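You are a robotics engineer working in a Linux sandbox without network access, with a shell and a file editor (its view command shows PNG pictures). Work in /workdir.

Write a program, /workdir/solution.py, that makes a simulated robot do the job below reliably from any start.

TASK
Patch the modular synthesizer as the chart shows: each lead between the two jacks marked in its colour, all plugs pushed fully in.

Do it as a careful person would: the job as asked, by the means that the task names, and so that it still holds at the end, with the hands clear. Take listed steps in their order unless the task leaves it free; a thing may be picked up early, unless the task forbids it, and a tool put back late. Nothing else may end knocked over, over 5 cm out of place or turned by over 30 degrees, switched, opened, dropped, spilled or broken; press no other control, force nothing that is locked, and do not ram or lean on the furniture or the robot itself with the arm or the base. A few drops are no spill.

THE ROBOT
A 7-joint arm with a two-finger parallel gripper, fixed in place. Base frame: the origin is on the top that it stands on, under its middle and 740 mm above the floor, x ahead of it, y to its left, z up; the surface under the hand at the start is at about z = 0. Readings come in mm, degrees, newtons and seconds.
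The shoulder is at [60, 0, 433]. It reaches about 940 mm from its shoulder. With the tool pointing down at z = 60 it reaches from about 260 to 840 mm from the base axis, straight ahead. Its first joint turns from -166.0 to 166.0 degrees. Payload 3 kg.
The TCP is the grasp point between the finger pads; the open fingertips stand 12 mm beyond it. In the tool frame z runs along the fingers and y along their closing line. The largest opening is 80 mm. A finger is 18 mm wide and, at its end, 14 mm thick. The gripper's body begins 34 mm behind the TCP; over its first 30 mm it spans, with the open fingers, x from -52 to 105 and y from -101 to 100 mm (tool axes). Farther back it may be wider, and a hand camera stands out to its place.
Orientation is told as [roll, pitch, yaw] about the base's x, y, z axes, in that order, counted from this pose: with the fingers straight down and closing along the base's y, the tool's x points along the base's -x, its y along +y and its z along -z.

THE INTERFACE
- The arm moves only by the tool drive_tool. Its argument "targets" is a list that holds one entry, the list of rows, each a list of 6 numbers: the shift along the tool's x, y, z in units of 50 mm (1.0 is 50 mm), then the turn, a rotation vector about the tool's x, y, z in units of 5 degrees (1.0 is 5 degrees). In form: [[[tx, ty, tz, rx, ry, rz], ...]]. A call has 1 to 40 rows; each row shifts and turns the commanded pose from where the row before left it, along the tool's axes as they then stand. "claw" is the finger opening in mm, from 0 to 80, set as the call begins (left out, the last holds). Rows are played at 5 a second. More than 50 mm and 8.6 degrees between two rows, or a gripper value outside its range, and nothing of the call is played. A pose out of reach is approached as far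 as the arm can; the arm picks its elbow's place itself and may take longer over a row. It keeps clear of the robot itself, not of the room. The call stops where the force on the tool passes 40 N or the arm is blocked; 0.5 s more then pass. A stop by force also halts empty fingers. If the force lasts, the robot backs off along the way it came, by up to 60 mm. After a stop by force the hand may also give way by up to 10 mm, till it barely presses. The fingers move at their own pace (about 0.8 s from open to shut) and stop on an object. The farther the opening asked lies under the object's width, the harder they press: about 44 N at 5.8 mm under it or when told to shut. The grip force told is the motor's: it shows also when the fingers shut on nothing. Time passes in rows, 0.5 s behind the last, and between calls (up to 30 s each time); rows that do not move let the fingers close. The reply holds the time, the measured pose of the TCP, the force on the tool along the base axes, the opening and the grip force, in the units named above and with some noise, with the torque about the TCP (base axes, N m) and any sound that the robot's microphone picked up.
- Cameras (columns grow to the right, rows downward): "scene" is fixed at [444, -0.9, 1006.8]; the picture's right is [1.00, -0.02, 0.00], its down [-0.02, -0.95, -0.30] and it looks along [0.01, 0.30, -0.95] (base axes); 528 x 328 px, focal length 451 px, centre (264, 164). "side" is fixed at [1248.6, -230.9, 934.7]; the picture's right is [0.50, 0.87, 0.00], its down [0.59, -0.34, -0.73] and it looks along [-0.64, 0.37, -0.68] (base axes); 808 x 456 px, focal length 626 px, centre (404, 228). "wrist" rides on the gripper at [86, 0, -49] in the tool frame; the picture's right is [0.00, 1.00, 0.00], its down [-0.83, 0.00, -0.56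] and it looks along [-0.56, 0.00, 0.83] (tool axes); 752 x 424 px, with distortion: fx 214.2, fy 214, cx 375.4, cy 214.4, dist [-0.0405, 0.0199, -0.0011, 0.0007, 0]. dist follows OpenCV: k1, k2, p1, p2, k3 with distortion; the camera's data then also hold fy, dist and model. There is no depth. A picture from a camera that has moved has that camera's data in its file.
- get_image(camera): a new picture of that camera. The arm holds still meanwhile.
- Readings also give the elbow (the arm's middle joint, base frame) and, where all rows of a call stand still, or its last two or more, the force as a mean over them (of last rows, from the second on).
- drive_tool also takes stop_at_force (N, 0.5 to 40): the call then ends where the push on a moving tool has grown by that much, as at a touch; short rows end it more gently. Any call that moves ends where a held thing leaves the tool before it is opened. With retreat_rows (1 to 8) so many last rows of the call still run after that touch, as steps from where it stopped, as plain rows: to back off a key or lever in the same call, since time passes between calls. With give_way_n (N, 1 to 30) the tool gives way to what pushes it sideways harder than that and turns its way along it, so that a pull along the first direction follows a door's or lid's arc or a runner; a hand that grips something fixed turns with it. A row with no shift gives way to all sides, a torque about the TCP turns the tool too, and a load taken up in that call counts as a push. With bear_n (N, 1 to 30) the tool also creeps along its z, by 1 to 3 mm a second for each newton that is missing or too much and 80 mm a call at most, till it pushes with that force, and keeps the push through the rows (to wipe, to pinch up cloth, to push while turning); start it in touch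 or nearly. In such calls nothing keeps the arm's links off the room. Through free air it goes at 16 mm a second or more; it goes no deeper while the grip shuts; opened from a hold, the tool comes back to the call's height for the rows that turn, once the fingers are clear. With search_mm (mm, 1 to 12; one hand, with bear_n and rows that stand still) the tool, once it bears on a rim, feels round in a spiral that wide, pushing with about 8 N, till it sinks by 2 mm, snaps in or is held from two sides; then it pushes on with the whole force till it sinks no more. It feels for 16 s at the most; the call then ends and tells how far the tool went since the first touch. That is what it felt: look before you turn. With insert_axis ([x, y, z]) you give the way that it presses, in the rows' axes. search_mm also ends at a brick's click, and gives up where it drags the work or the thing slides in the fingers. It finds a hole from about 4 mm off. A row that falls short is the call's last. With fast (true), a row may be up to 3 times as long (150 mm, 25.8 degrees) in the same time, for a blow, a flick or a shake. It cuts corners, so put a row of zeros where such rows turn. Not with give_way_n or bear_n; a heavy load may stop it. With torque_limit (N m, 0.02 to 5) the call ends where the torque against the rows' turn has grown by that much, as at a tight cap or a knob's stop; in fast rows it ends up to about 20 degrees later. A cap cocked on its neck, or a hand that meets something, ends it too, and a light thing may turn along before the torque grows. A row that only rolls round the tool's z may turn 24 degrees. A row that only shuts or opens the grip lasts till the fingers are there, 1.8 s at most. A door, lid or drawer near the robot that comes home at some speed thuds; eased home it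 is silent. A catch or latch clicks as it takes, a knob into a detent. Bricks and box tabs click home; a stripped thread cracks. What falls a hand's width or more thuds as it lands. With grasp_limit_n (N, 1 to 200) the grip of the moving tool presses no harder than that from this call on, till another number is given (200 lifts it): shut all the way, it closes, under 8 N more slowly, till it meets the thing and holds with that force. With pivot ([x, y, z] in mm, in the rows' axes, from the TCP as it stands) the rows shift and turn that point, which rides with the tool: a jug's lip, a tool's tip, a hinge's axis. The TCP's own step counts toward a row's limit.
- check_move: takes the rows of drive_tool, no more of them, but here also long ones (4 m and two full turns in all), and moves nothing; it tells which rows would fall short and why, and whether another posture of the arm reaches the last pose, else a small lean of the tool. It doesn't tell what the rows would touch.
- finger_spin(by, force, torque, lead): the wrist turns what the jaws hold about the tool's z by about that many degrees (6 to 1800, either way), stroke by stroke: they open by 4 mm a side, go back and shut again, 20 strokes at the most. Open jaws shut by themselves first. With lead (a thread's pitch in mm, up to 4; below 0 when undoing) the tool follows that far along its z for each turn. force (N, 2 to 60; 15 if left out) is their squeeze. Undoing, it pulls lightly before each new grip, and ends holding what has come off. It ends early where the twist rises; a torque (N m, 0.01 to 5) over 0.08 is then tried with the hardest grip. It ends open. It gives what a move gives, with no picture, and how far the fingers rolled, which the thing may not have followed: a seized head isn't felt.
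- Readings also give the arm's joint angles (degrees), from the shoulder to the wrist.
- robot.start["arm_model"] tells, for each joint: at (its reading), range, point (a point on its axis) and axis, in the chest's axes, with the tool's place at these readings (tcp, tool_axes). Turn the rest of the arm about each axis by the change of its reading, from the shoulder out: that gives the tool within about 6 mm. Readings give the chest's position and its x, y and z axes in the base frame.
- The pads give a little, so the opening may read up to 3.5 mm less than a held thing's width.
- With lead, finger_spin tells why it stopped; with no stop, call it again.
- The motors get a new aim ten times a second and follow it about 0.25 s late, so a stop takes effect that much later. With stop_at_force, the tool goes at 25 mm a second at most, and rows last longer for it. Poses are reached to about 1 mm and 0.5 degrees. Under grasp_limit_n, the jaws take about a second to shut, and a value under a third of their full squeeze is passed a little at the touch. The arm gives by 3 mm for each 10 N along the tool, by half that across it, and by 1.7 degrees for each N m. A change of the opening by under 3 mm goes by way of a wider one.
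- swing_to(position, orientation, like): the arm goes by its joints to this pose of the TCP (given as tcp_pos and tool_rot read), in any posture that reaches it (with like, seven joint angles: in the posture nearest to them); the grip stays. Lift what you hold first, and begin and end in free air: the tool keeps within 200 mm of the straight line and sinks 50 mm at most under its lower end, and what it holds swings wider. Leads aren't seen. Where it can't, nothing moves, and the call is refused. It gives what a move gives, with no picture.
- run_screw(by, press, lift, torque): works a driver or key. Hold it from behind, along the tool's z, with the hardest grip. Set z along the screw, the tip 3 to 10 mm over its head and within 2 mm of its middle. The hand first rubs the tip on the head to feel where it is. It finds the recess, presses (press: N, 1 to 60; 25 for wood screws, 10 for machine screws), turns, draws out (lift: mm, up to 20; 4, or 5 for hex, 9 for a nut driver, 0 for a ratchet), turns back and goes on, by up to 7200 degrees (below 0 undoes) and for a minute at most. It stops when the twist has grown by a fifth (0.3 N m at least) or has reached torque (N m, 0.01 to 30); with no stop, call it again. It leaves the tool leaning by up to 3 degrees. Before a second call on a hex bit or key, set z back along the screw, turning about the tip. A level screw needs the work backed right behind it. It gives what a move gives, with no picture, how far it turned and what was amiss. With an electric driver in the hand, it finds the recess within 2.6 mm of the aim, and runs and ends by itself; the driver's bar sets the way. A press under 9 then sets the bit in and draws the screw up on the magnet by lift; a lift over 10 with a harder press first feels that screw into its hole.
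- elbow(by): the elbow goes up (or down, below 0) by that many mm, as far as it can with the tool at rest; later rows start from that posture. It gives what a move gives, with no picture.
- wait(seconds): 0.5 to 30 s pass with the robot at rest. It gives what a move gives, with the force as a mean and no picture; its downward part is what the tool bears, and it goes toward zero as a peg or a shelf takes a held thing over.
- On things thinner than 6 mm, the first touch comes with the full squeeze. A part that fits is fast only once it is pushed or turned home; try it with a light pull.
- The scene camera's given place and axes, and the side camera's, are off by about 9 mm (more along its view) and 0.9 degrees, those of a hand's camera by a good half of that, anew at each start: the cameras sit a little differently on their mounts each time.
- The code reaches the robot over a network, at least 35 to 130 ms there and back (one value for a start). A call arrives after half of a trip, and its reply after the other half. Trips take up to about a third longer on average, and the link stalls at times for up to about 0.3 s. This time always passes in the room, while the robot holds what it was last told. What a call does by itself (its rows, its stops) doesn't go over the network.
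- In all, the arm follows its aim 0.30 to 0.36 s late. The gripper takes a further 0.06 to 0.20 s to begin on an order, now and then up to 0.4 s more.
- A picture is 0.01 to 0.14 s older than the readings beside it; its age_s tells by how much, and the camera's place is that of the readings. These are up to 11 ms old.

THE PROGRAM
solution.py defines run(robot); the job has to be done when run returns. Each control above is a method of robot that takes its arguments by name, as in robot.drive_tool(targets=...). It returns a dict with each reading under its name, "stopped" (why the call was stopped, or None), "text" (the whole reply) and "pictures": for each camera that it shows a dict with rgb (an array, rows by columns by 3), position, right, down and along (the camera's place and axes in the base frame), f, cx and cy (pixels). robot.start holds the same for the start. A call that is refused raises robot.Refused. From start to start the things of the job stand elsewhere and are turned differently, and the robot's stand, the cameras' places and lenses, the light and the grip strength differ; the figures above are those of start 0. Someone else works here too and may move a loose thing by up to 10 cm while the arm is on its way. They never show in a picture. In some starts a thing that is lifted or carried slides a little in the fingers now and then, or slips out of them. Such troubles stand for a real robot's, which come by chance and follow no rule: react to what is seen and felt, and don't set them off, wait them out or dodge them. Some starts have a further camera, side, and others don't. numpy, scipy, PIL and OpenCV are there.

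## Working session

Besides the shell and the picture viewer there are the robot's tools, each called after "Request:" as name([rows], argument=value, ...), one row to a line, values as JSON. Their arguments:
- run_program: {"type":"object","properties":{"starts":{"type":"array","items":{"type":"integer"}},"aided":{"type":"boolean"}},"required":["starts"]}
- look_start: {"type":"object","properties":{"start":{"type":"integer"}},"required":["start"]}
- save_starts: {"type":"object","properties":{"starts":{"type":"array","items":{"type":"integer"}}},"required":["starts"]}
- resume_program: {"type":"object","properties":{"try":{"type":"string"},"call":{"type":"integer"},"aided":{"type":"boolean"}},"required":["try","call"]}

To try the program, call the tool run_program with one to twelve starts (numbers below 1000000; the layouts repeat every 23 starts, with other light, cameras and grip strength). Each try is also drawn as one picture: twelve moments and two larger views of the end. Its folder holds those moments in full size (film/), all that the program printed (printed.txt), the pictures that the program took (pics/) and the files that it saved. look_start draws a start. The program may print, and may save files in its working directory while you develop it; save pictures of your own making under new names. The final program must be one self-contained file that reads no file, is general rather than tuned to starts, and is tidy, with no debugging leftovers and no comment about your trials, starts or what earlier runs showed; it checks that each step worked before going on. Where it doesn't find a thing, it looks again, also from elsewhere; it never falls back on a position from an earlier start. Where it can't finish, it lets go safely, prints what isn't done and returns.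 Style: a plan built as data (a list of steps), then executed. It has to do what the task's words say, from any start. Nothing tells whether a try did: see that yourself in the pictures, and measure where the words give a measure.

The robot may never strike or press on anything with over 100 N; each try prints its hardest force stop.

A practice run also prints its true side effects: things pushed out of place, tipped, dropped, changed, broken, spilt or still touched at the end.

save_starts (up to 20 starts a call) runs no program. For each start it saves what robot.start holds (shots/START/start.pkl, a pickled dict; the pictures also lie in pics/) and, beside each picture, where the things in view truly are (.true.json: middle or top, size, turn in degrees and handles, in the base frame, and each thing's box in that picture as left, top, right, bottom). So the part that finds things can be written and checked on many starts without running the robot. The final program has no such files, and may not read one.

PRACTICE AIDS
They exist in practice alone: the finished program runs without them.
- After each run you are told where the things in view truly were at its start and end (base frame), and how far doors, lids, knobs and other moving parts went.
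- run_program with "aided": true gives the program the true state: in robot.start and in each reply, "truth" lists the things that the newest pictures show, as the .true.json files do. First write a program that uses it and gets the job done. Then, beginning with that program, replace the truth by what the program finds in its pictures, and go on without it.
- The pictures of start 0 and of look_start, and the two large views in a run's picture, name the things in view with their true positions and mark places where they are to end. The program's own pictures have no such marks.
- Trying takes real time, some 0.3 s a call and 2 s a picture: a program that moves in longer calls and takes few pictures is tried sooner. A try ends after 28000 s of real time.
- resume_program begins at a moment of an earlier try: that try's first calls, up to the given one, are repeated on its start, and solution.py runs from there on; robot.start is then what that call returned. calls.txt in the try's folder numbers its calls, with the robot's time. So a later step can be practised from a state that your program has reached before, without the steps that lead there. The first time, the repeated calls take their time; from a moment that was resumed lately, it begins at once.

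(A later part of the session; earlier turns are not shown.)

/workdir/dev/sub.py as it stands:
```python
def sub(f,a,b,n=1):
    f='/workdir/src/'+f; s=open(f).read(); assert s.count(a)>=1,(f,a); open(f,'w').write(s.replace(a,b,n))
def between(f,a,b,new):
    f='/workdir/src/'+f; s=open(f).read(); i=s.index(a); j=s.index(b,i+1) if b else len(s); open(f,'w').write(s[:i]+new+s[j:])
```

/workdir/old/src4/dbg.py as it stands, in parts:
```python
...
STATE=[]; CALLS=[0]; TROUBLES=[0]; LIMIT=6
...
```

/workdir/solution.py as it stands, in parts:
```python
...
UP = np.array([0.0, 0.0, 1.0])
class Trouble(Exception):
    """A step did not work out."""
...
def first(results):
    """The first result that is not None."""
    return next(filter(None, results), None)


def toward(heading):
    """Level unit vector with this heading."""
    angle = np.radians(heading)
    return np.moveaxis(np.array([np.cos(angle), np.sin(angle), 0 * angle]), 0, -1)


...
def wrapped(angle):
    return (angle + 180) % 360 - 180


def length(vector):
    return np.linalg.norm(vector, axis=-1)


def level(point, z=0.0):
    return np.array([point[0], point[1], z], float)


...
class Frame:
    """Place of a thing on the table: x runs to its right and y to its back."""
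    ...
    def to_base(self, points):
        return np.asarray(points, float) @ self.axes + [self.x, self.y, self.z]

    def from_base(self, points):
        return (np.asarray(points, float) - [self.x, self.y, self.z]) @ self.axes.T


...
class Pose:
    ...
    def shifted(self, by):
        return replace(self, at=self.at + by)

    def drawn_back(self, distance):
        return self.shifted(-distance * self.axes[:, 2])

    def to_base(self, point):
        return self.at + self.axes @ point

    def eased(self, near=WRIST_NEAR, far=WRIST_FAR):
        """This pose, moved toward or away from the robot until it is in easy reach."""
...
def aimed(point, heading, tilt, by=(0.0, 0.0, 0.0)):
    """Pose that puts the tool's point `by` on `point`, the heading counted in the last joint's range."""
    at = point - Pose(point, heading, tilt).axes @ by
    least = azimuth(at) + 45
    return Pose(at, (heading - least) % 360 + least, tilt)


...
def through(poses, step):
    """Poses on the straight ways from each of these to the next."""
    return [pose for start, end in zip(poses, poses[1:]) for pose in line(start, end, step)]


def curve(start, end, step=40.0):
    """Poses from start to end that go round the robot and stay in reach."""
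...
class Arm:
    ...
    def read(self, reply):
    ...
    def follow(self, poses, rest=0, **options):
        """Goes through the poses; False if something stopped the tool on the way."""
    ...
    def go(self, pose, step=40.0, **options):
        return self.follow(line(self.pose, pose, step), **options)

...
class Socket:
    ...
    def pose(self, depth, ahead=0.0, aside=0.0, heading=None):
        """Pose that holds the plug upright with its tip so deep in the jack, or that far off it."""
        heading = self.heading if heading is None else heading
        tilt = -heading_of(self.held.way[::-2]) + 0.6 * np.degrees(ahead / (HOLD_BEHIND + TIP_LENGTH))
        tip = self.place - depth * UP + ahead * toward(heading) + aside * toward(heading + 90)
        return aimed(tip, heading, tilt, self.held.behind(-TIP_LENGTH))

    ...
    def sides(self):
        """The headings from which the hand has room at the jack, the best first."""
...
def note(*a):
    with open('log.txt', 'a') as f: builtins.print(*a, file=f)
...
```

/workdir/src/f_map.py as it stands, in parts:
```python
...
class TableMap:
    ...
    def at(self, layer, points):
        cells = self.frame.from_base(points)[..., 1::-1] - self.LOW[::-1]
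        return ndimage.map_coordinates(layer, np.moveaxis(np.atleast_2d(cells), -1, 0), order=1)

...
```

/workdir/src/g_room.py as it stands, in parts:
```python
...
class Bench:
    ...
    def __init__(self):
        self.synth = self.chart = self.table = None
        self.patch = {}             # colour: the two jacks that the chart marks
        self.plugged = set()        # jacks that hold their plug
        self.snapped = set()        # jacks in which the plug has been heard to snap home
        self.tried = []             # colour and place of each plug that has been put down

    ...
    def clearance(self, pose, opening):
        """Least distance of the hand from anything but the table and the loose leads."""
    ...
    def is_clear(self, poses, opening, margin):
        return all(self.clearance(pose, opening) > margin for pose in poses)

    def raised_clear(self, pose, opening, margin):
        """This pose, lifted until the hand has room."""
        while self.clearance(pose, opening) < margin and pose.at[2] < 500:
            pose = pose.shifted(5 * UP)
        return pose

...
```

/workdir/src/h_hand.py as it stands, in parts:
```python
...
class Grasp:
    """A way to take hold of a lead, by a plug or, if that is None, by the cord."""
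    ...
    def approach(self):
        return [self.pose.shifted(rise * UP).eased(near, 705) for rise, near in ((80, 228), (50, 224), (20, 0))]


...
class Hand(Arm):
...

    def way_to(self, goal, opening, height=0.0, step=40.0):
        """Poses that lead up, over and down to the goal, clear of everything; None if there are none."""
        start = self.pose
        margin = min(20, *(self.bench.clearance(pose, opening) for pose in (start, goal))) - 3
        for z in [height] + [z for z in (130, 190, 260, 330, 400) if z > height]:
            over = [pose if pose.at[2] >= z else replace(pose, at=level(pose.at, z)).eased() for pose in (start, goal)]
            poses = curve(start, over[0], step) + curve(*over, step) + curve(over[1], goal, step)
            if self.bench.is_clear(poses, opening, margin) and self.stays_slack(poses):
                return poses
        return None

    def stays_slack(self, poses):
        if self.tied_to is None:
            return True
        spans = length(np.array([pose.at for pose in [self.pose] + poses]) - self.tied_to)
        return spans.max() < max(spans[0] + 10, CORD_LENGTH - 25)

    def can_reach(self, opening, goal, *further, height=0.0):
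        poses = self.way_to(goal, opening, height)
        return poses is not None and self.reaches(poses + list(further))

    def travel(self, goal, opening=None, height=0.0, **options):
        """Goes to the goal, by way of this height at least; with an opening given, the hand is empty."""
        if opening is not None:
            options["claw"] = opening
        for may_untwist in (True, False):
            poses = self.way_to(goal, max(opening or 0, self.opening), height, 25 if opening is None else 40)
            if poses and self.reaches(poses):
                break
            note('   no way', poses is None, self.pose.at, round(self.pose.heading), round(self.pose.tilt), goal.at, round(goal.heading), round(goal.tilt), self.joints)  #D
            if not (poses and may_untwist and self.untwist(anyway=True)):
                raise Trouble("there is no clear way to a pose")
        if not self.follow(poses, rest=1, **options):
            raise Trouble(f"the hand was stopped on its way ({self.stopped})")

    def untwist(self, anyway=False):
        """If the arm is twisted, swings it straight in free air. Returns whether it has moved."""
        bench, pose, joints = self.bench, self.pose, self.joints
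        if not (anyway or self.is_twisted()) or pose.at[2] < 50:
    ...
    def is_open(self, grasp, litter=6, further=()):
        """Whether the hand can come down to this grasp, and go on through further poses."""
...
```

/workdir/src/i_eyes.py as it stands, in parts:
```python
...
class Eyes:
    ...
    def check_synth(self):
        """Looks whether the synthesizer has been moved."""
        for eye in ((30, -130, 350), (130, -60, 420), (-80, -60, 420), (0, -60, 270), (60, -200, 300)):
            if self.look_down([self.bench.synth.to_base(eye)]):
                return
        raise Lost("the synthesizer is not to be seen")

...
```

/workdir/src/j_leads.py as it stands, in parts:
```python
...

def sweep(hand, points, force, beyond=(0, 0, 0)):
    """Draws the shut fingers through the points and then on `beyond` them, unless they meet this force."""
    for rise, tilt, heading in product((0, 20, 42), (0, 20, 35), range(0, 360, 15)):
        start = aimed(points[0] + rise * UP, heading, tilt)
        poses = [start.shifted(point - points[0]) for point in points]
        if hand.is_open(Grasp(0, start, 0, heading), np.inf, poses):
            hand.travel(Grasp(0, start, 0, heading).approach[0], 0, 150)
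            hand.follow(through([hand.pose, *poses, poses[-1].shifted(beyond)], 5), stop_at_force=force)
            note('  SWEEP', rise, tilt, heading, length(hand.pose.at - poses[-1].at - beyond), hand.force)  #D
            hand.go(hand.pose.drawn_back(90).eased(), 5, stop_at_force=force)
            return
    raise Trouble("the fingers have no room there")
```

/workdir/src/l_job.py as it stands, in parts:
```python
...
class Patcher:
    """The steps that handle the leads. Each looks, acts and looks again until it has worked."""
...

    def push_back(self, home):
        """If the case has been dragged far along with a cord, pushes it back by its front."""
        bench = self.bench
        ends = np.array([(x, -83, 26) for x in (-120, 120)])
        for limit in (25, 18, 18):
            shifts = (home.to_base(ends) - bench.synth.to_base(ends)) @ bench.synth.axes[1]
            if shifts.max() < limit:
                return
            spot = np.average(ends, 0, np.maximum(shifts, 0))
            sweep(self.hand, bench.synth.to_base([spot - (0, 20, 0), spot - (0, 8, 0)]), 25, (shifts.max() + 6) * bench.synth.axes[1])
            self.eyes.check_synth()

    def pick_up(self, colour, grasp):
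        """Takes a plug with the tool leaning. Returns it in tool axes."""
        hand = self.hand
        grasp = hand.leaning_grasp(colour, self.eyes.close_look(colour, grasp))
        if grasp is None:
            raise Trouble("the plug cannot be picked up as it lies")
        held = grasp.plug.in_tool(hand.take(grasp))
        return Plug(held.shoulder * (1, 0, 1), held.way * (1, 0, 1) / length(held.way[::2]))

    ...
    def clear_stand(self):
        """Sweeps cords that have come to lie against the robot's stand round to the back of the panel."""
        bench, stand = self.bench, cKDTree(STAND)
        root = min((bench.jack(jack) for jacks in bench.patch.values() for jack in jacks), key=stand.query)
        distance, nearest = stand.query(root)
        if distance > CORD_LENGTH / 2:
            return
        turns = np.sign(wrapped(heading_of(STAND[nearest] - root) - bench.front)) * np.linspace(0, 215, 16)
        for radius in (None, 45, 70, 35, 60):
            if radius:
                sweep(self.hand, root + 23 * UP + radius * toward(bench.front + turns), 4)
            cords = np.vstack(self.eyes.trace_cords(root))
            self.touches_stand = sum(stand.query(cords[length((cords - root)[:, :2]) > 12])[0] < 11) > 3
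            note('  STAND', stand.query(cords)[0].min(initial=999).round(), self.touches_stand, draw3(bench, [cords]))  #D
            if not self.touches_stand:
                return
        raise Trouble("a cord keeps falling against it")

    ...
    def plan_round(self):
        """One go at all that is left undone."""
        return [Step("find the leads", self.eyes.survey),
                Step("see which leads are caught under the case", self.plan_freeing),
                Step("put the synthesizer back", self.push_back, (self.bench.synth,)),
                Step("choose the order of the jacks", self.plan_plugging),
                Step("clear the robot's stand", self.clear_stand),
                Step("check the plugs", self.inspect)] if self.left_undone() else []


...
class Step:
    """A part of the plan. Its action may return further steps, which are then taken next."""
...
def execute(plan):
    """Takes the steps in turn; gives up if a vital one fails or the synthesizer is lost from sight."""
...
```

```bash
cd /workdir && cat src/i_eyes.py; sed -n 1,50p src/f_map.py
```

```text
# ---------------------------------------------------------------- looking

class Eyes:
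    """Takes pictures with the wrist camera, and notes on the bench what they show."""

    def __init__(self, hand):
        self.hand, self.bench = hand, hand.bench
        self.mount = np.zeros(9)
        self.pictures = []          # the latest pictures of the table

    def snap(self):
        reply = self.hand.robot.get_image(camera="wrist")
        keep(self, reply)  #D
        return Picture(reply["pictures"]["wrist"], self.hand.opening, self.mount)

    def look(self, views):
        """Pictures from those views that can be reached; each is the camera's place, a heading and a tilt."""
        pictures = []
        for eye, heading, tilt in views:
            pose = aimed(eye, heading, tilt, CAMERA_IN_TOOL).eased()
            try:
                self.hand.travel(self.bench.raised_clear(pose, 80, 25).eased(), 80, 170)
            except Trouble as trouble:  #D
                note('  view skipped', eye, trouble); continue  #D
            except Trouble:
                continue
            pictures.append(self.snap())
        if not pictures:
            raise Trouble("no view can be reached")
        return pictures

    def look_at(self, frame, views):
        """Pictures from views that are given in a thing's own frame."""
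        return self.look([(frame.to_base(eye), frame.yaw + heading, tilt) for eye, heading, tilt in views])

    def look_down(self, eyes):
        """Takes new pictures of the table. Returns whether they show the synthesizer."""
        self.pictures = self.look([(eye, azimuth(eye) + 180, 28) for eye in eyes])
        return self.follow_synth(self.pictures, 3.5)

    def find_synth(self):
        """Looks round from high up until the synthesizer shows."""
        hand, bench = self.hand, self.bench
        hand.follow(curve(hand.pose, Pose(level(hand.pose.at, 400), hand.pose.heading, 0).eased()))
        for angle in sorted((25, -40), key=lambda angle: abs(angle - azimuth(hand.pose.at))) + [0, -75, 60, 100, -110]:
            hand.follow(curve(hand.pose, aimed(level(SHOULDER, 400) + 400 * toward(angle), angle + 180, 20)), rest=1)
            synth = locate_face(PANEL, [self.snap()], (12, 6))
            if synth:
                bench.synth, bench.table = synth, TableMap(synth)
                bench.update()
                return
        raise Lost("the synthesizer is not to be seen")

    def find_chart(self):
        for aside in (0, 120, -120):
            self.pictures = self.look_at(self.bench.synth, [((aside, -110, 340), -90, -28)])
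            self.bench.chart = locate_face(DRAWING, self.pictures, (12, 6))
            if self.bench.chart:
                self.bench.update()
                return
        raise Trouble("the chart is not to be seen")

    def calibrate(self):
        """Measures the panel and the camera's mount together, from views all round."""
        bench = self.bench
        for height in (210, 250, 230):
            pictures = self.look_at(bench.synth, [((0, -150, height), -90, -10), ((20, -40, height), -5, 30),
                                                  ((0, -40, height + 100), -100, 25), ((-20, -40, height), -185, 30)])
            synth, mount = fit_face(PANEL, bench.synth, pictures, self.mount, (14, 8, 4, 2))
            note('calibrate', synth and np.array([synth.x, synth.y, synth.yaw]), mount, '%.2f' % SHARE[0])  #D
            if synth:
                bench.synth, self.mount = synth, mount
                bench.update()
                return
            self.find_synth()
        raise Trouble("the panel could not be measured")

    def read_chart(self):
        """Notes which jacks bear a dot of which colour in the chart's drawing."""
        bench, picture = self.bench, self.pictures[0]
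        dots = JACKS[:, None] + np.array(list(product((-2, 0, 2), repeat=2)))
        for aside in (80, -80, 0):
            picture.correct(self.mount)
            bench.chart = locate_face(DRAWING, [picture]) or bench.chart
            bench.update()
            cover, shows = picture.sample(picture.cover, DRAWING.to_base(bench.chart, dots))
            marks = (cover * shows[..., None]).mean(1) > 0.5
            if (marks.sum(0) == 2).all():
                bench.patch = {colour: np.flatnonzero(marked).tolist() for colour, marked in enumerate(marks.T)}
                note('patch', bench.patch)  #D
                return
            picture, = self.look_at(bench.chart, [((aside, -310, 320), -90, -25)])
        raise Trouble("the chart could not be read")

    def follow_synth(self, pictures, tolerance):
        """Notes where the synthesizer is if it has moved by over the tolerance; False if the pictures don't tell."""
        bench = self.bench
        synth = fit_face(PANEL, bench.synth, pictures, reaches=(6, 2))[0] or locate_face(PANEL, pictures)
        if synth and length(PANEL.to_base(synth, JACKS) - PANEL.to_base(bench.synth, JACKS)).max() > tolerance:
            note('  synth moved', np.array([synth.x - bench.synth.x, synth.y - bench.synth.y, synth.yaw - bench.synth.yaw]), '%.2f' % SHARE[0])  #D
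            bench.synth = synth
            bench.update()
        return synth is not None

    def check_synth(self):
        """Looks whether the synthesizer has been moved."""
        for eye in ((30, -130, 350), (130, -60, 420), (-80, -60, 420), (0, -60, 270), (60, -200, 300)):
            if self.look_down([self.bench.synth.to_base(eye)]):
                return
        raise Lost("the synthesizer is not to be seen")

    def jacks_in(self, picture):
        """Where the jacks are for the arm in its present posture, or None if the picture doesn't tell."""
        synth = self.follow_synth([picture], 3) and fit_face(PANEL, self.bench.synth, [picture], None, (6, 2, 2), 3)[0]
        note('  local' if synth else '  NO local', synth and PANEL.to_base(synth, JACKS[3]) - self.bench.jack(3), '%.2f' % SHARE[0])  #D
        return PANEL.to_base(synth, JACKS) if synth else None

    def survey(self):
        """Maps the whole table anew."""
        bench = self.bench
        self.look_down(bench.synth.to_base([(-240, -110, 330), (-230, 60, 370), (230, 60, 370), (300, -150, 330),
                                            (0, -210, 330)]))
        bench.table = TableMap(bench.synth)
        bench.table.add_leads(self.pictures, bench.synth, bench.solids)
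        bench.table.add_clutter(self.pictures, bench.solids)
        bench.update()

    def trace_cords(self, middle):
        """For each colour, the points in the space round this place at which most views show that colour."""
        bench = self.bench
        eyes = level(middle, 330) + 70 * toward(azimuth(middle)) + 140 * toward(np.arange(0, 360, 60))
        pictures = self.look([(eye, azimuth(middle) + 180, 45) for eye in eyes])
        voxels = level(middle) + np.moveaxis(np.mgrid[-240:241:3, -190:171:3, 2:170:3], 0, -1) @ bench.synth.axes
        votes = np.zeros(voxels.shape[:3] + (len(COLOURS),), np.int8)
        for picture in pictures:
            cover, shows = picture.sample(picture.cover, voxels)
            votes += np.where(cover > 0.3, 1, -1) * shows[..., None]
        in_open = (bench.off_case(voxels) + (voxels[..., 2] > PANEL_Z) > 0) & (bench.chart.from_base(voxels)[..., 1] < -100)
        return [voxels[in_open & (votes[..., colour] >= 3)] for colour in range(len(COLOURS))]

    @staticmethod
    def measure_plug(pictures, colour, guess):
        plug, match = fit_plug(pictures, colour, guess, np.diag([3, 3, 1.5]), [10 * UP, 6 * toward(guess.heading + 90)])
        return plug.settled() if match > 0.79 else None

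    def loose_plugs(self, colour):
        """The lead's loose plugs that the latest pictures show."""
        bench, plugs = self.bench, []
        anchor = bench.anchor(colour)
        for rough in sorted(bench.table.plugs(colour), key=lambda plug: bench.floor(plug.behind(12))):
            floor = bench.floor(rough.behind(12))
            guess = Plug(level(rough.shoulder, floor + BODY_RADIUS), rough.way)
            pictures = [picture for picture in self.pictures if bench.shows(picture, guess.behind([2, 22]))]
            pictures.sort(key=lambda picture: length(picture.eye - guess.shoulder))
            plug = pictures and self.measure_plug(pictures[:2], colour, guess)
            if plug and not (floor and anchor is not None and length(plug.behind(12) - bench.jack(anchor)) < 60):
                plugs.append(plug)
        return plugs[:len(bench.open_jacks(colour))]

    def find_plugs(self, colour, near):
        """The lead's loose plugs: looks near a place first, and over the whole table if that fails."""
        bench = self.bench
        if near is not None:
            self.look_down([level(near, 300) + aside * toward(azimuth(near) + 90) for aside in (-55, 55)])
            bench.table.cover[..., colour] = 0
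            bench.table.add_leads(self.pictures, bench.synth, bench.solids)
            plugs = self.loose_plugs(colour)
            if plugs and not bench.floor(plugs[0].behind(12)):
                return plugs
        note('  full survey')  #D
        self.survey()
        return self.loose_plugs(colour)

    def close_look(self, colour, grasp):
        """The plug as two near pictures show it."""
        pictures = []
        for aside in (40, -40):
            pose = grasp.pose.shifted(75 * UP + aside * grasp.pose.axes[:, 1]).eased(230, 700)
            self.hand.travel(self.bench.raised_clear(pose, 50, 10), 50, 0 if pictures else 150)
            pictures.append(self.snap())
        plug = self.measure_plug(pictures, colour, grasp.plug)
        if plug is None:
            raise Trouble("the plug is no longer where it was")
        compare(self, colour, plug, 'close')  #D
        return plug

    def plug_in_hand(self, picture, colour, held):
        """How the plug sits in the fingers now, in tool axes."""
        pose = self.hand.pose
        guess, across = held.in_base(pose), pose.axes[:, 1]
        plug, match = fit_plug([picture], colour, guess, [4 * guess.way, 0.3 * across], [0.5 * np.cross(guess.way, across)])
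        note('  in hand: match %.2f' % match, 'tip moved', (plug.behind(-15) - guess.behind(-15)) @ np.array([guess.way, across]).T, self.hand.opening)  #D
        compare(self, colour, plug, 'held')  #D
        if match < 0.6 or self.hand.opening < 5:
            raise Trouble("the plug has shifted in the fingers")
        return plug.in_tool(pose)

    @staticmethod
    def gap_at(picture, colour, place):
        """How far a plug stands off the jack at this place; NaN if the picture shows no plug there."""
        plug, match = fit_plug([picture], colour, Plug(place, -UP), [3 * UP, picture.axes[:, 0]], [])
        gap = plug.shoulder[2] - place[2]
        note('  gap/match %.1f/%.2f' % (gap, match))  #D
        return gap if match > 0.6 and gap > -2 else np.nan


# ---------------------------------------------------------------- the table and what is on it

def surface(box, spacing=6):
    """Points on the top and the sides of a box."""
    ticks = [np.linspace(low, high, int((high - low) / spacing) + 2) for low, high in np.reshape(box, (3, 2))]
    points = np.stack(np.meshgrid(*ticks), -1).reshape(-1, 3)
    return points[np.isin(points[:, 0], box[:2]) | np.isin(points[:, 1], box[2:4]) | (points[:, 2] == box[5])]


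CASE = [surface((-141, 141, -69.5, 69.5, 0, PANEL_Z)),
        surface((-154, -141, -74, 74, 0, PANEL_Z)), surface((141, 154, -74, 74, 0, PANEL_Z))]
CASE_CORNER = np.array([154.0, 71.0, PANEL_Z])
KNOBS = surface((-131, 131, 37, 53, PANEL_Z, 68))
STAND = surface((-195, 145, -120, 220, 70, 100), 8)         # the plate that the robot is bolted to
POST = surface((-180, -110, 135, 205, 100, 700), 20)
STANDING_PLUG = np.vstack([surface((-4, 4, -4, 4, 0, 25), 8), surface((-2, 2, -2, 2, 25, 35), 8)])
BOARD = np.array([[x, -98 + 0.577 * z, z] for x in np.linspace(-210, 210, 36) for z in np.linspace(0, 265, 26)])


class TableMap:
    """The table from above, a cell to the millimetre, with the share of each cell that each lead covers."""
    LOW, HIGH = np.array([-560, -440]), np.array([600, 320])

    def __init__(self, frame):
        self.frame = frame
        columns, rows = np.meshgrid(*(np.arange(size) for size in self.HIGH - self.LOW))
        self.points = self.point_of(np.dstack([rows, columns]))
        self.cover = np.zeros(rows.shape + (len(COLOURS),), np.float32)
        self.inland = np.zeros(rows.shape)
        self.clutter = np.zeros((0, 3))

    def point_of(self, cells):
        return self.frame.to_base(np.insert(cells[..., ::-1] + self.LOW, 2, 0, axis=-1))

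    def at(self, layer, points):
        cells = self.frame.from_base(points)[..., 1::-1] - self.LOW[::-1]
        return ndimage.map_coordinates(layer, np.moveaxis(np.atleast_2d(cells), -1, 0), order=1)

    def add_leads(self, pictures, synth, solids):
        """Draws the leads anew wherever the pictures show the table or the panel; broad patches are no leads."""
        on_synth = (abs(synth.from_base(self.points)[..., :2]) < (152, 68)).all(2)
        points = self.points + np.where(on_synth, PANEL_Z + 3.5, 3.5)[..., None] * UP
        total, weights = np.zeros(on_synth.shape + (len(COLOURS) + 1,), np.float32), np.zeros(on_synth.shape, np.float32)
        for picture in pictures:
            beside_solids = cv2.erode(picture.outside(solids), np.ones((3, 3)))
            values, shows = picture.sample(np.dstack([picture.cover, picture.saturation, beside_solids]), points)
            sight = picture.eye - points
            weight = (200 * sight[..., 2] / length(sight) ** 2) ** 6 * shows * (on_synth | (values[..., -1] > 0.9))
            total += weight[..., None] * values[..., :-1]
            weights += weight
```

```bash
cd /workdir && cp -r src old/src8 && cat dev/sub.py dev/build.sh src/dbg.py && cat src/k_jack.py
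```

```text
def sub(f,a,b,n=1):
    f='/workdir/src/'+f; s=open(f).read(); assert s.count(a)>=1,(f,a); open(f,'w').write(s.replace(a,b,n))
def between(f,a,b,new):
    f='/workdir/src/'+f; s=open(f).read(); i=s.index(a); j=s.index(b,i+1) if b else len(s); open(f,'w').write(s[:i]+new+s[j:])
#!/bin/bash
cd /workdir
if [ "$1" = final ]; then cat src/[a-z]_*.py | grep -v '#D$' > solution.py; else cat src/[a-z]_*.py src/dbg.py > solution.py; fi
python3 -m py_compile solution.py && wc -l solution.py
import builtins, pickle, time
def note(*a):
    with open('log.txt', 'a') as f: builtins.print(*a, file=f)
np.set_printoptions(precision=1, suppress=True, linewidth=200)
SHARE=[0]; KEPT=[]; TRUTH=[]; NF=[0]
def keep(s, reply):
    TRUTH[:] = reply.get('truth') or []
def clock(s): return 't=%.0f' % s.hand.clock+' call=%d'%CALLS[0]
def film(s):
    if 'side' in s.robot.start['pictures']: s.robot.get_image(camera='side')
def compare(s, colour, plug, tag):
    T=[t for t in TRUTH if t['name']==COLOURS[colour]+' plug']
    if not T: return
    t=min(T,key=lambda t:length(t['centre']-plug.behind(10)))
    note('    [%s] est-true'%tag, plug.behind(10)-t['centre'], 'tilt est %.1f true'%(90+plug.pitch), t['tilt'])
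def draw(s, plugs):
    M=s.bench.table; RGB=np.array([[0,220,255],[255,90,40],[30,30,255],[60,200,0]])
    im=np.ascontiguousarray(np.where(M.inland[::2,::2,None]>0,120,60)*(1-M.cover[::2,::2].sum(2,keepdims=True).clip(0,1))+M.cover[::2,::2]@RGB)
    px=lambda p: tuple(((M.frame.from_base(p)[:2]-M.LOW)/2).astype(int))
    for p in s.bench.cloud[::7]: cv2.circle(im,px(p),0,(0,0,0),-1)
    for q in plugs: cv2.line(im,px(q.shoulder),px(q.behind(-20)),(255,255,255),2)
    NF[0]+=1; cv2.imwrite('map%02d.png'%NF[0],im[::-1].clip(0,255).astype(np.uint8)); return 'map%02d'%NF[0]
def draw3(b,pts,marks=()):
    im=np.full((380+170,600,3),90,np.uint8); C=[(0,220,255),(255,90,40),(30,30,255),(60,200,0),(0,0,0),(255,255,255)]
    for c,p in [(4,b.cloud[::5])]+list(enumerate(pts))+[(5,np.reshape(marks,(-1,3)))]:
        for x,y,z in b.synth.from_base(p).astype(int):
            if abs(x)<299 and -229<y<149: cv2.circle(im,(x+300,150-y),int(c!=4),C[c],-1); cv2.circle(im,(x+300,545-z),int(c!=4),C[c],-1)
    NF[0]+=1; cv2.imwrite('air%02d.png'%NF[0],im); return 'air%02d'%NF[0]
FORCES=[]; STATE=[]; CALLS=[0]; TROUBLES=[0]; LIMIT=14
class Abort(Exception): pass
def troubled(s, trouble):
    note('  TROUBLE', trouble, s.hand.joints, clock(s)); film(s.hand); TROUBLES[0]+=1
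    if TROUBLES[0]>=LIMIT: raise Abort()
class Counting:
    def __init__(s, robot): s.r=robot; s.start=robot.start; s.Refused=robot.Refused
    def __getattr__(s, name):
        def call(**k):
            CALLS[0]+=1; reply=getattr(s.r,name)(**k)
            if reply.get('heard'): note('   heard', reply['heard'], 'call', CALLS[0])
            if 'force' in str(reply.get('stopped')) and 'as was asked' not in str(reply.get('stopped')): note('   FORCE STOP', CALLS[0], str(reply['stopped'])[:90], {a:b for a,b in k.items() if a!='targets'})
            if reply.get('clock',0)>2600: raise Abort()
            return reply
        return call
_run=run
def run(robot):
    try: _run(Counting(robot))
    except Abort: note('ABORTED')
    finally:
        s=STATE[0]; pickle.dump(dict(mount=s.eyes.mount,synth=(s.bench.synth.x,s.bench.synth.y,s.bench.synth.yaw)),open('state.pkl','wb')); note('END',sorted(s.bench.plugged),clock(s),'cpu %.0f'%time.process_time())
# ---------------------------------------------------------------- at a jack

HELD_WAY = np.array([np.cos(np.radians(LEAN)), 0.0, np.sin(np.radians(LEAN))])
WELL_HELD = Plug(HOLD_BEHIND * HELD_WAY + (-7.2, 0.0, 7.5), HELD_WAY)       # in tool axes, after a leaning grasp
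SEATED_GAP = 3.0        # the most by which a plug that is fully in seems to stand off the panel


class Socket:
    """The hand's work at one jack. `held` is the plug in tool axes."""

    def __init__(self, eyes, colour, jack, held=WELL_HELD):
        self.eyes, self.hand, self.bench = eyes, eyes.hand, eyes.bench
        self.colour, self.jack, self.held = colour, jack, held
        self.place, self.heading = self.bench.jack(jack), self.bench.front

    def pose(self, depth, ahead=0.0, aside=0.0, heading=None):
        """Pose that holds the plug upright with its tip so deep in the jack, or that far off it."""
        heading = self.heading if heading is None else heading
        tilt = -heading_of(self.held.way[::-2]) + 0.6 * np.degrees(ahead / (HOLD_BEHIND + TIP_LENGTH))
        tip = self.place - depth * UP + ahead * toward(heading) + aside * toward(heading + 90)
        return aimed(tip, heading, tilt, self.held.behind(-TIP_LENGTH))

    def depth(self):
        return self.place[2] - self.hand.pose.to_base(self.held.behind(-TIP_LENGTH))[2]

    def sides(self):
        """The headings from which the hand has room at the jack, the best first."""
        costs = {}
        for turn in range(-60, 73, 4):
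            pose = self.pose(TIP_LENGTH, heading=self.bench.front + turn)
            room = self.bench.clearance(pose, 14)
            if pose.bend > LEAST_BEND - 15 and 228 < pose.stretch < WRIST_FAR and room > -1.5:
                costs[pose.heading] = (abs(turn) + 2 * lack(pose.bend, LEAST_BEND + 3) + 1.5 * lack(pose.stretch, 250)
                                       + 5 * lack(room, 4))
        return sorted(costs, key=costs.get)

    def hover(self, opening):
        """Goes over the jack, turned as for plugging in."""
        hand, bench = self.hand, self.bench
        self.place = bench.jack(self.jack)
        sides = self.sides()
        for heading in sides[:1]:
            before = aimed(self.place + 40 * toward(heading) + 105 * UP, heading, -15)
            hand.travel(bench.raised_clear(before.eased(), 30, 15), opening, 150)
            hand.untwist()
        for self.heading in sides:
            over, seated = self.pose(-65), self.pose(TIP_LENGTH, ahead=-3)
            if hand.can_reach(opening or 10, over, seated.drawn_back(50), seated.shifted(-8 * UP)):
                note('  side %.0f' % wrapped(self.heading - self.bench.front), 'clear %.1f' % self.bench.clearance(seated, 14), 'bend %.0f' % seated.bend)  #D
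                hand.travel(over, opening)
                return
        raise Trouble("the hand cannot get at the jack")

    def sight(self, opening=None):
        """Hovers over the jack and measures it from there. Returns the picture."""
        for rise in (0, 40, 80):
            self.hover(opening)
            if rise:
                self.hand.go(self.hand.pose.shifted(rise * UP).eased(), 20, rest=1)
            picture = self.eyes.snap()
            jacks = self.eyes.jacks_in(picture)
            if jacks is not None and length(jacks[self.jack] - self.place) < 15:
                self.place = jacks[self.jack]
                return picture
        raise Trouble("the synthesizer is not where it was")

    def slide_in(self, depth):
        """Comes in along the fingers till the plug's tip is at this depth."""
        hand, pose = self.hand, self.pose(depth)
        if not (hand.go(pose.drawn_back(45), 15) and hand.go(pose, 5, stop_at_force=8)):
            raise Trouble("something is in the way before the jack")

    def bring_plug(self):
        self.held = self.eyes.plug_in_hand(self.sight(), self.colour, self.held)
        self.slide_in(-7)

    def peck(self, ahead, aside):
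        """Sets the tip down this far off the jack. Returns how deep it got."""
        hand, above = self.hand, self.pose(-3, ahead, aside)
        for _ in range(3):
            if not hand.go(above, 4, rest=1, stop_at_force=8):
                raise Trouble("something is in the way over the jack")
            if abs(hand.pose.at - above.at)[:2].max() < 0.6:
                break
        e = hand.pose.at - above.at  #D
        hand.go(hand.pose.shifted(-12 * UP), 0.6, stop_at_force=7)
        note('  peck %.1f %.1f' % (ahead, aside), e, 'depth %.1f' % self.depth(), hand.force)  #D
        return self.depth()

    def feel_for_hole(self):
        """Pecks at the jack and, if need be, round it, till the tip sinks in. A dip tells of the hole's rim."""
        spots = [(1.8 * row + 0.9 * (column % 2), 1.4 * column) for row in range(5, -6, -1) for column in (0, -1, 1)]
        depths, middle = {}, (0, 0)
        for _ in range(19):
            narrowness = 3 if middle == (0, 0) else 1.3
            spot = min(set(spots) - set(depths), key=lambda spot: length(np.subtract(spot, middle) * (1, narrowness)))
            depths[spot] = self.peck(*spot)
            if depths[spot] > 5.5:
                return
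            if depths[spot] > np.median(list(depths.values())) + 1:
                middle = spot
            self.hand.go(self.hand.pose.shifted((depths[spot] + 3) * UP))
        raise Trouble("the tip did not find the hole")

    def push_home(self):
        hand, snaps = self.hand, self.hand.snaps
        for _ in range(2):
            hand.go(hand.pose.shifted((self.depth() - TIP_LENGTH - 5.5) * UP), 1, stop_at_force=17)
            note('  push depth %.1f' % self.depth(), 'snap' * (hand.snaps - snaps), hand.force, hand.joints)  #D
            if self.depth() > TIP_LENGTH - 1.2:
                break
        if hand.snaps > snaps:
            self.bench.snapped.add(self.jack)

    def pull_out(self):
        """Draws the plug out till its tip is just over the panel, and looks how it is held."""
        self.hand.go(self.hand.pose.shifted((self.depth() + 8) * UP), 2, stop_at_force=25)
        self.held = self.eyes.plug_in_hand(self.eyes.snap(), self.colour, self.held)

    def grip_at(self, depth):
        """Shuts the fingers on the plug as it stands in the jack, about so deep."""
        self.held = WELL_HELD
        self.hand.go(self.pose(depth), 2, rest=1, stop_at_force=8)
        self.hand.shut_on(Grasp(self.colour, replace(self.hand.pose, tilt=LEAN), 16, self.heading, Plug(self.place, -UP)))

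    def comb(self, *spots):
        """Draws the tip over the panel through these spots by the jack, to push a cord out of the way."""
        hand = self.hand
        poses = [self.pose(-0.6).shifted(ahead * toward(self.heading) + aside * toward(self.heading + 90))
                 for ahead, aside in spots]
        hand.follow(through([hand.pose, poses[0].shifted(9 * UP), *poses], 3), stop_at_force=3.5)
        note('  comb', spots, length(hand.pose.at - poses[-1].at))  #D
        hand.go(hand.pose.shifted(16 * UP), 5)
        hand.go(self.pose(-16), 5, stop_at_force=4)

    def drape_back(self):
        """Lifts the cord off the panel and lets it down behind the jacks."""
        hand, bench = self.hand, self.bench
        for back, rise, tilt in ((0, 60, hand.pose.tilt), (0, 230, -15), (85, 180, -15), (70, 90, -15)):
            pose = aimed(self.place - back * toward(bench.front) + rise * UP, self.heading, tilt).eased()
            if bench.clearance(pose, 10) > 8 and hand.can_reach(10, pose):
                hand.travel(pose)
        note('  draped')  #D
        self.bring_plug()

    def leave(self):
        """Lets go of the plug and backs off."""
        self.hand.release(15)
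        self.hand.go(self.hand.pose.drawn_back(50), 12)
        self.bench.plugged.add(self.jack)
        self.bench.update()

    def plug_in(self):
        """Brings the held plug to the jack and pushes it in till it snaps. A cord under it keeps it from that."""
        hand = self.hand
        remedies = [partial(self.comb, (26, 0), (0, -9), (-20, 0)), self.drape_back,
                    partial(self.comb, (-16, 0), (0, 9), (45, 0)), self.drape_back, None]
        self.bring_plug()
        for clear_jack in remedies:
            snaps = hand.snaps
            self.feel_for_hole()
            self.push_home()
            if hand.snaps > snaps or not clear_jack:
                break
            hand.release(14)
            self.grip_at(TIP_LENGTH - 2 * CORD_RADIUS)
            self.pull_out()
            clear_jack()
        self.leave()
        if TRUTH: self.eyes.gap_at(self.eyes.snap(), self.colour, self.place); compare(self, self.colour, Plug(self.place, -UP), 'in')  #D
        if hand.snaps <= snaps and np.isnan(self.eyes.gap_at(self.eyes.snap(), self.colour, self.place)):
            self.bench.plugged.remove(self.jack)
            raise Trouble("the plug did not stay in the jack")

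    def take_standing_plug(self, gap=0.0):
        self.bench.plugged.discard(self.jack)
        self.bench.update()
        self.held = WELL_HELD
        try:
            self.sight(16)
            self.slide_in(TIP_LENGTH - gap)
            self.grip_at(TIP_LENGTH - gap)
        except Trouble:
            self.leave()
            raise

    def press_again(self, gap):
        note('  PRESS AGAIN', self.jack, gap)  #D
        self.take_standing_plug(gap)
        self.push_home()
        self.leave()

    def unplug(self):
        """Takes the plug out and up; False if another cord comes along."""
        self.take_standing_plug()
        self.bench.snapped.discard(self.jack)
        self.pull_out()
        return self.hand.opening < 9.7 and self.hand.go(self.hand.pose.shifted(220 * UP).eased(), 5, stop_at_force=2.5)
```

```bash
cd /workdir && cat > /tmp/e.py <<'E'
exec(open('/workdir/dev/sub.py').read())
between('h_hand.py','    def way_to(','    def stays_slack','''    def way_to(self, goal, opening, height=0.0, step=40.0):
        """Poses that lead up, over and down to the goal, clear of everything; None if there are none."""
        def by_way_of(z):
            over = [pose if pose.at[2] >= z else replace(pose, at=level(pose.at, z)).eased() for pose in (start, goal)]
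            return curve(start, over[0], step) + curve(*over, step) + curve(over[1], goal, step)

        bench, start = self.bench, self.pose
        margin = min(20, *(bench.clearance(pose, opening) for pose in (start, goal))) - 3
        heights = [height] + [z for z in (130, 190, 260, 330, 400) if z > height]
        if bench.crosses_cords(by_way_of(height)):
            heights.sort(key=lambda z: z < ARCH_Z)
        return first(poses for poses in map(by_way_of, heights)
                     if bench.is_clear(poses, opening, margin) and self.stays_slack(poses))

''')
sub('h_hand.py','''        if not self.follow(poses, rest=1, **options):
            raise Trouble(f"the hand was stopped on its way ({self.stopped})")
''','''        if not self.follow(poses, rest=1, **options):
            trouble = Trouble(f"the hand was stopped on its way ({self.stopped})")
            passed = length([pose.at - self.pose.at for pose in poses]).argmin()
            self.follow(poses[passed::-1][:7])
            raise trouble
''')
sub('h_hand.py','''        """Goes to the goal, by way of this height at least; with an opening given, the hand is empty."""''',
'''        """Goes to the goal by way of this height at least, or backs off if it is stopped.

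        With an opening given, the hand is empty.
        """''')
sub('f_map.py','''STANDING_PLUG =''','''ARCH_Z = 240.0                                              # the fingers pass over all patched cords at this height
STANDING_PLUG =''')
sub('g_room.py','''    def raised_clear(''','''    def crosses_cords(self, poses):
        """Whether the fingers would run through the cords that arch over the panel."""
        points = self.synth.from_base([pose.at for pose in poses])
        points = points[(abs(points - (0, 35, 0)) < (170, 75, ARCH_Z)).all(1)]
        return bool(self.plugged) and len(points) > 1 and length(level(points[-1] - points[0])) > 60

    def raised_clear(''')
sub('g_room.py','''        self.synth = self.chart = self.table = None
''','''        self.synth = self.chart = self.table = None
        self.home = None            # where the synthesizer stood at first
''')
sub('i_eyes.py','''                bench.synth, self.mount = synth, mount''','''                bench.synth, bench.home, self.mount = synth, synth, mount''')
between('l_job.py','    def push_back(','    def pick_up(','''    def push_back(self, most_shift, most_turn):
        """If the case has been dragged so far along with a cord, pushes it back by its sides."""
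        def push(spot, inward, shift):
            note('  PUSH', spot, shift)  #D
            return sweep(self.hand, [spot - 20 * inward, spot - 8 * inward], 34, (shift + 6) * inward)

        bench = self.bench
        spots = np.array([(-120, -83, 26), (120, -83, 26), (168, 0, 26), (120, 83, 26), (-120, 83, 26), (-168, 0, 26)])
        for _ in range(6):
            synth, home = bench.synth, bench.home
            if np.hypot(synth.x - home.x, synth.y - home.y) < most_shift and abs(wrapped(synth.yaw - home.yaw)) < most_turn:
                return
            inward = toward(synth.yaw + np.array([90, 90, 180, 270, 270, 0]))
            shifts = ((home.to_base(spots) - synth.to_base(spots)) * inward).sum(1)
            if not any(push(synth.to_base(spots[side]), inward[side], shifts[side])
                       for side in np.argsort(-shifts) if shifts[side] > 12):
                break
            self.eyes.check_synth()
        raise Trouble("the fingers cannot push it far enough")

''')
between('j_leads.py','def sweep(',None,'''def sweep(hand, points, force, beyond=(0, 0, 0)):
    """Draws the shut fingers through the points and on `beyond` them, up to this force. False if they have no room."""
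    for rise, tilt, heading in product((0, 20, 42), (0, 20, 35), range(0, 360, 15)):
        start = Grasp(0, aimed(points[0] + rise * UP, heading, tilt), 0, heading)
        poses = [start.pose.shifted(point - points[0]) for point in points]
        last = poses[-1].shifted(beyond)
        if hand.is_open(start, np.inf, poses) and hand.can_reach(0, *start.approach, *poses, last, height=150):
            hand.travel(start.approach[0], 0, 150)
            with suppress(Trouble):
                if hand.go(start.pose, 5, stop_at_force=4):
                    hand.follow(through([hand.pose, *poses, last], 3), stop_at_force=force)
            note('  SWEEP', rise, tilt, heading, length(hand.pose.at - last.at), hand.force, hand.stopped, hand.joints)  #D
            hand.go(hand.pose.drawn_back(90).shifted(-0.1 * np.array(beyond)).eased(), 5, stop_at_force=force)
            return True
    return False


''')
sub('l_job.py','''            if radius:
                sweep(self.hand, root + 23 * UP + radius * toward(bench.front + turns), 4)
''','''            if radius and not sweep(self.hand, root + 23 * UP + radius * toward(bench.front + turns), 4):
                continue
''')
sub('l_job.py','''                Step("put the synthesizer back", self.push_back, (self.bench.synth,)),
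                Step("choose the order of the jacks", self.plan_plugging),
''','''                Step("put the synthesizer back", self.push_back, (30, 18)),
                Step("choose the order of the jacks", self.plan_plugging),
                Step("put the synthesizer back", self.push_back, (45, 27)),
''')
E
python3 /tmp/e.py && dev/build.sh && cat >> solution.py <<'E'

def _run(robot):
    patcher = Patcher(robot); STATE.append(patcher); eyes = patcher.eyes; b = patcher.bench
    def fake(dx, dy, turn):
        p = b.synth.to_base((dx, dy, 0)); b.home = Frame(p[0], p[1], b.synth.yaw + turn)
    def back(): b.home = first_home[0]
    first_home = []
    execute([Step("a", eyes.find_synth), Step("b", eyes.find_chart), Step("c", eyes.calibrate), Step("d", eyes.read_chart), Step("s", eyes.survey),
             Step("h", lambda: first_home.append(b.home)), Step("f", fake, (25, -30, -12)), Step("push", patcher.push_back, (15, 8)), Step("back", back), Step("push", patcher.push_back, (15, 8)), Step("home", patcher.hand.go_home)])
E
```

```text
2139 solution.py
```

Request:
run_program(starts=[85,89,64,3], aided=true)

```text
start 85: the program ran to its end; ended at 180 s after 96 calls; force stops 2, the hardest at 40 N; side effects: none; picture: runs/036_start85/film.png
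truly, at the start (base frame, mm): yellow patch lead middle [206.0, -120.0, 2.0]; yellow plug middle [100.0, -170.0, 5.0], turned 125.0 degrees; yellow plug middle [123.0, -203.0, 5.0], turned 125.0 degrees; blue patch lead middle [270.0, -550.0, 2.0]; blue plug middle [155.0, -575.0, 5.0], turned 112.0 degrees; blue plug middle [170.0, -612.0, 5.0], turned 112.0 degrees; red patch lead middle [342.0, 89.0, 2.0]; red plug middle [225.0, 77.0, 5.0], turned 106.0 degrees; red plug middle [236.0, 38.0, 5.0], turned 106.0 degrees; green patch lead middle [170.0, -488.0, 2.0]; green plug middle [68.0, -430.0, 5.0], turned 70.0 degrees; green plug middle [55.0, -468.0, 5.0], turned 70.0 degrees; patch chart middle [531.0, -222.0, 133.0], turned -86.0 degrees; modular synthesizer middle [274.0, -302.0, 34.0], turned -92.0 degrees
truly, at the end (base frame, mm): yellow patch lead middle [206.0, -119.0, 2.0]; yellow plug middle [100.0, -170.0, 5.0], turned 125.0 degrees; yellow plug middle [124.0, -202.0, 5.0], turned 128.0 degrees; blue patch lead middle [270.0, -550.0, 2.0]; blue plug middle [155.0, -575.0, 5.0], turned 112.0 degrees; blue plug middle [170.0, -612.0, 5.0], turned 112.0 degrees; red patch lead middle [342.0, 89.0, 2.0]; red plug middle [225.0, 77.0, 5.0], turned 106.0 degrees; red plug middle [236.0, 38.0, 5.0], turned 106.0 degrees; green patch lead middle [171.0, -494.0, 2.0]; green plug middle [73.0, -434.0, 5.0], turned 65.0 degrees; green plug middle [55.0, -468.0, 5.0], turned 70.0 degrees

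start 89: the program ran to its end; ended at 167 s after 85 calls; force stops 1, the hardest at 40 N; side effects: none; picture: runs/036_start89/film.png
truly, at the start (base frame, mm): yellow patch lead middle [250.0, 167.0, 2.0]; yellow plug middle [180.0, 83.0, 5.0], turned 134.0 degrees; yellow plug middle [208.0, 55.0, 5.0], turned 134.0 degrees; blue patch lead middle [753.0, -124.0, 2.0]; blue plug middle [638.0, -148.0, 5.0], turned 111.0 degrees; blue plug middle [652.0, -185.0, 5.0], turned 111.0 degrees; red patch lead middle [211.0, 352.0, 2.0]; red plug middle [156.0, 248.0, 5.0], turned 162.0 degrees; red plug middle [193.0, 236.0, 5.0], turned 162.0 degrees; green patch lead middle [495.0, -102.0, 2.0]; green plug middle [380.0, -123.0, 5.0], turned 111.0 degrees; green plug middle [394.0, -161.0, 5.0], turned 111.0 degrees; orange block middle [652.0, -352.0, 30.0], turned -40.0 degrees; teal block middle [716.0, -289.0, 45.0], turned -46.0 degrees; cream block middle [701.0, -416.0, 15.0], turned -50.0 degrees; modular synthesizer middle [410.0, 64.0, 34.0], turned -58.0 degrees
truly, at the end (base frame, mm): yellow patch lead middle [245.0, 172.0, 2.0]; yellow plug middle [180.0, 83.0, 5.0], turned 134.0 degrees; yellow plug middle [209.0, 58.0, 5.0], turned 142.0 degrees; blue patch lead middle [753.0, -124.0, 2.0]; blue plug middle [638.0, -148.0, 5.0], turned 111.0 degrees; blue plug middle [652.0, -185.0, 5.0], turned 111.0 degrees; red patch lead middle [211.0, 352.0, 2.0]; red plug middle [156.0, 248.0, 5.0], turned 162.0 degrees; red plug middle [193.0, 236.0, 5.0], turned 162.0 degrees; green patch lead middle [499.0, -116.0, 2.0]; green plug middle [386.0, -144.0, 5.0], turned 108.0 degrees; green plug middle [394.0, -161.0, 5.0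], turned 109.0 degrees; orange block middle [652.0, -352.0, 30.0], turned -40.0 degrees; teal block middle [716.0, -289.0, 45.0], turned -46.0 degrees

start 64: the program ran to its end; ended at 142 s after 75 calls; force stops 0; side effects: none; picture: runs/036_start64/film.png
truly, at the start (base frame, mm): yellow patch lead middle [171.0, -187.0, 2.0]; yellow plug middle [67.0, -135.0, 5.0], turned 73.0 degrees; yellow plug middle [55.0, -173.0, 5.0], turned 73.0 degrees; blue patch lead middle [154.0, -597.0, 2.0]; blue plug middle [39.0, -566.0, 5.0], turned 91.0 degrees; blue plug middle [40.0, -606.0, 5.0], turned 91.0 degrees; red patch lead middle [357.0, -1.0, 2.0]; red plug middle [240.0, 7.0, 5.0], turned 96.0 degrees; red plug middle [244.0, -32.0, 5.0], turned 96.0 degrees; green patch lead middle [247.0, -515.0, 2.0]; green plug middle [131.0, -527.0, 5.0], turned 106.0 degrees; green plug middle [142.0, -566.0, 5.0], turned 106.0 degrees; modular synthesizer middle [221.0, -304.0, 34.0], turned -89.0 degrees; patch chart middle [510.0, -326.0, 133.0], turned -91.0 degrees
truly, at the end (base frame, mm): yellow patch lead middle [171.0, -189.0, 2.0]; yellow plug middle [66.0, -135.0, 5.0], turned 74.0 degrees; yellow plug middle [56.0, -175.0, 5.0], turned 66.0 degrees; blue patch lead middle [154.0, -597.0, 2.0]; blue plug middle [39.0, -566.0, 5.0], turned 91.0 degrees; blue plug middle [40.0, -606.0, 5.0], turned 91.0 degrees; red patch lead middle [357.0, -1.0, 2.0]; red plug middle [240.0, 7.0, 5.0], turned 96.0 degrees; red plug middle [244.0, -32.0, 5.0], turned 96.0 degrees; green patch lead middle [253.0, -519.0, 2.0]; green plug middle [139.0, -525.0, 5.0], turned 104.0 degrees; green plug middle [142.0, -566.0, 5.0], turned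 106.0 degrees

start 3: the program ran to its end; ended at 115 s after 65 calls; force stops 0; side effects: none; picture: runs/036_start3/film.png
truly, at the start (base frame, mm): yellow patch lead middle [287.0, -68.0, 2.0]; yellow plug middle [172.0, -46.0, 5.0], turned 89.0 degrees; yellow plug middle [171.0, -86.0, 5.0], turned 89.0 degrees; blue patch lead middle [161.0, -527.0, 2.0]; blue plug middle [53.0, -571.0, 5.0], turned 121.0 degrees; blue plug middle [74.0, -605.0, 5.0], turned 122.0 degrees; red patch lead middle [307.0, 36.0, 2.0]; red plug middle [189.0, 33.0, 5.0], turned 102.0 degrees; red plug middle [197.0, -6.0, 5.0], turned 102.0 degrees; green patch lead middle [251.0, -456.0, 3.0]; green plug middle [139.0, -494.0, 5.0], turned 115.0 degrees; green plug middle [165.0, -535.0, 5.0], turned 124.0 degrees; patch chart middle [506.0, -235.0, 133.0], turned -96.0 degrees; modular synthesizer middle [267.0, -295.0, 34.0], turned -81.0 degrees
truly, at the end (base frame, mm): yellow patch lead middle [287.0, -68.0, 2.0]; yellow plug middle [172.0, -46.0, 5.0], turned 89.0 degrees; yellow plug middle [171.0, -86.0, 5.0], turned 89.0 degrees; blue patch lead middle [161.0, -527.0, 2.0]; blue plug middle [52.0, -571.0, 5.0], turned 121.0 degrees; blue plug middle [74.0, -605.0, 5.0], turned 122.0 degrees; red patch lead middle [307.0, 36.0, 2.0]; red plug middle [189.0, 33.0, 5.0], turned 102.0 degrees; red plug middle [197.0, -6.0, 5.0], turned 102.0 degrees; green patch lead middle [234.0, -467.0, 3.0]; green plug middle [132.0, -499.0, 5.0], turned 115.0 degrees; green plug middle [138.0, -552.0, 5.0], turned 121.0 degrees
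```

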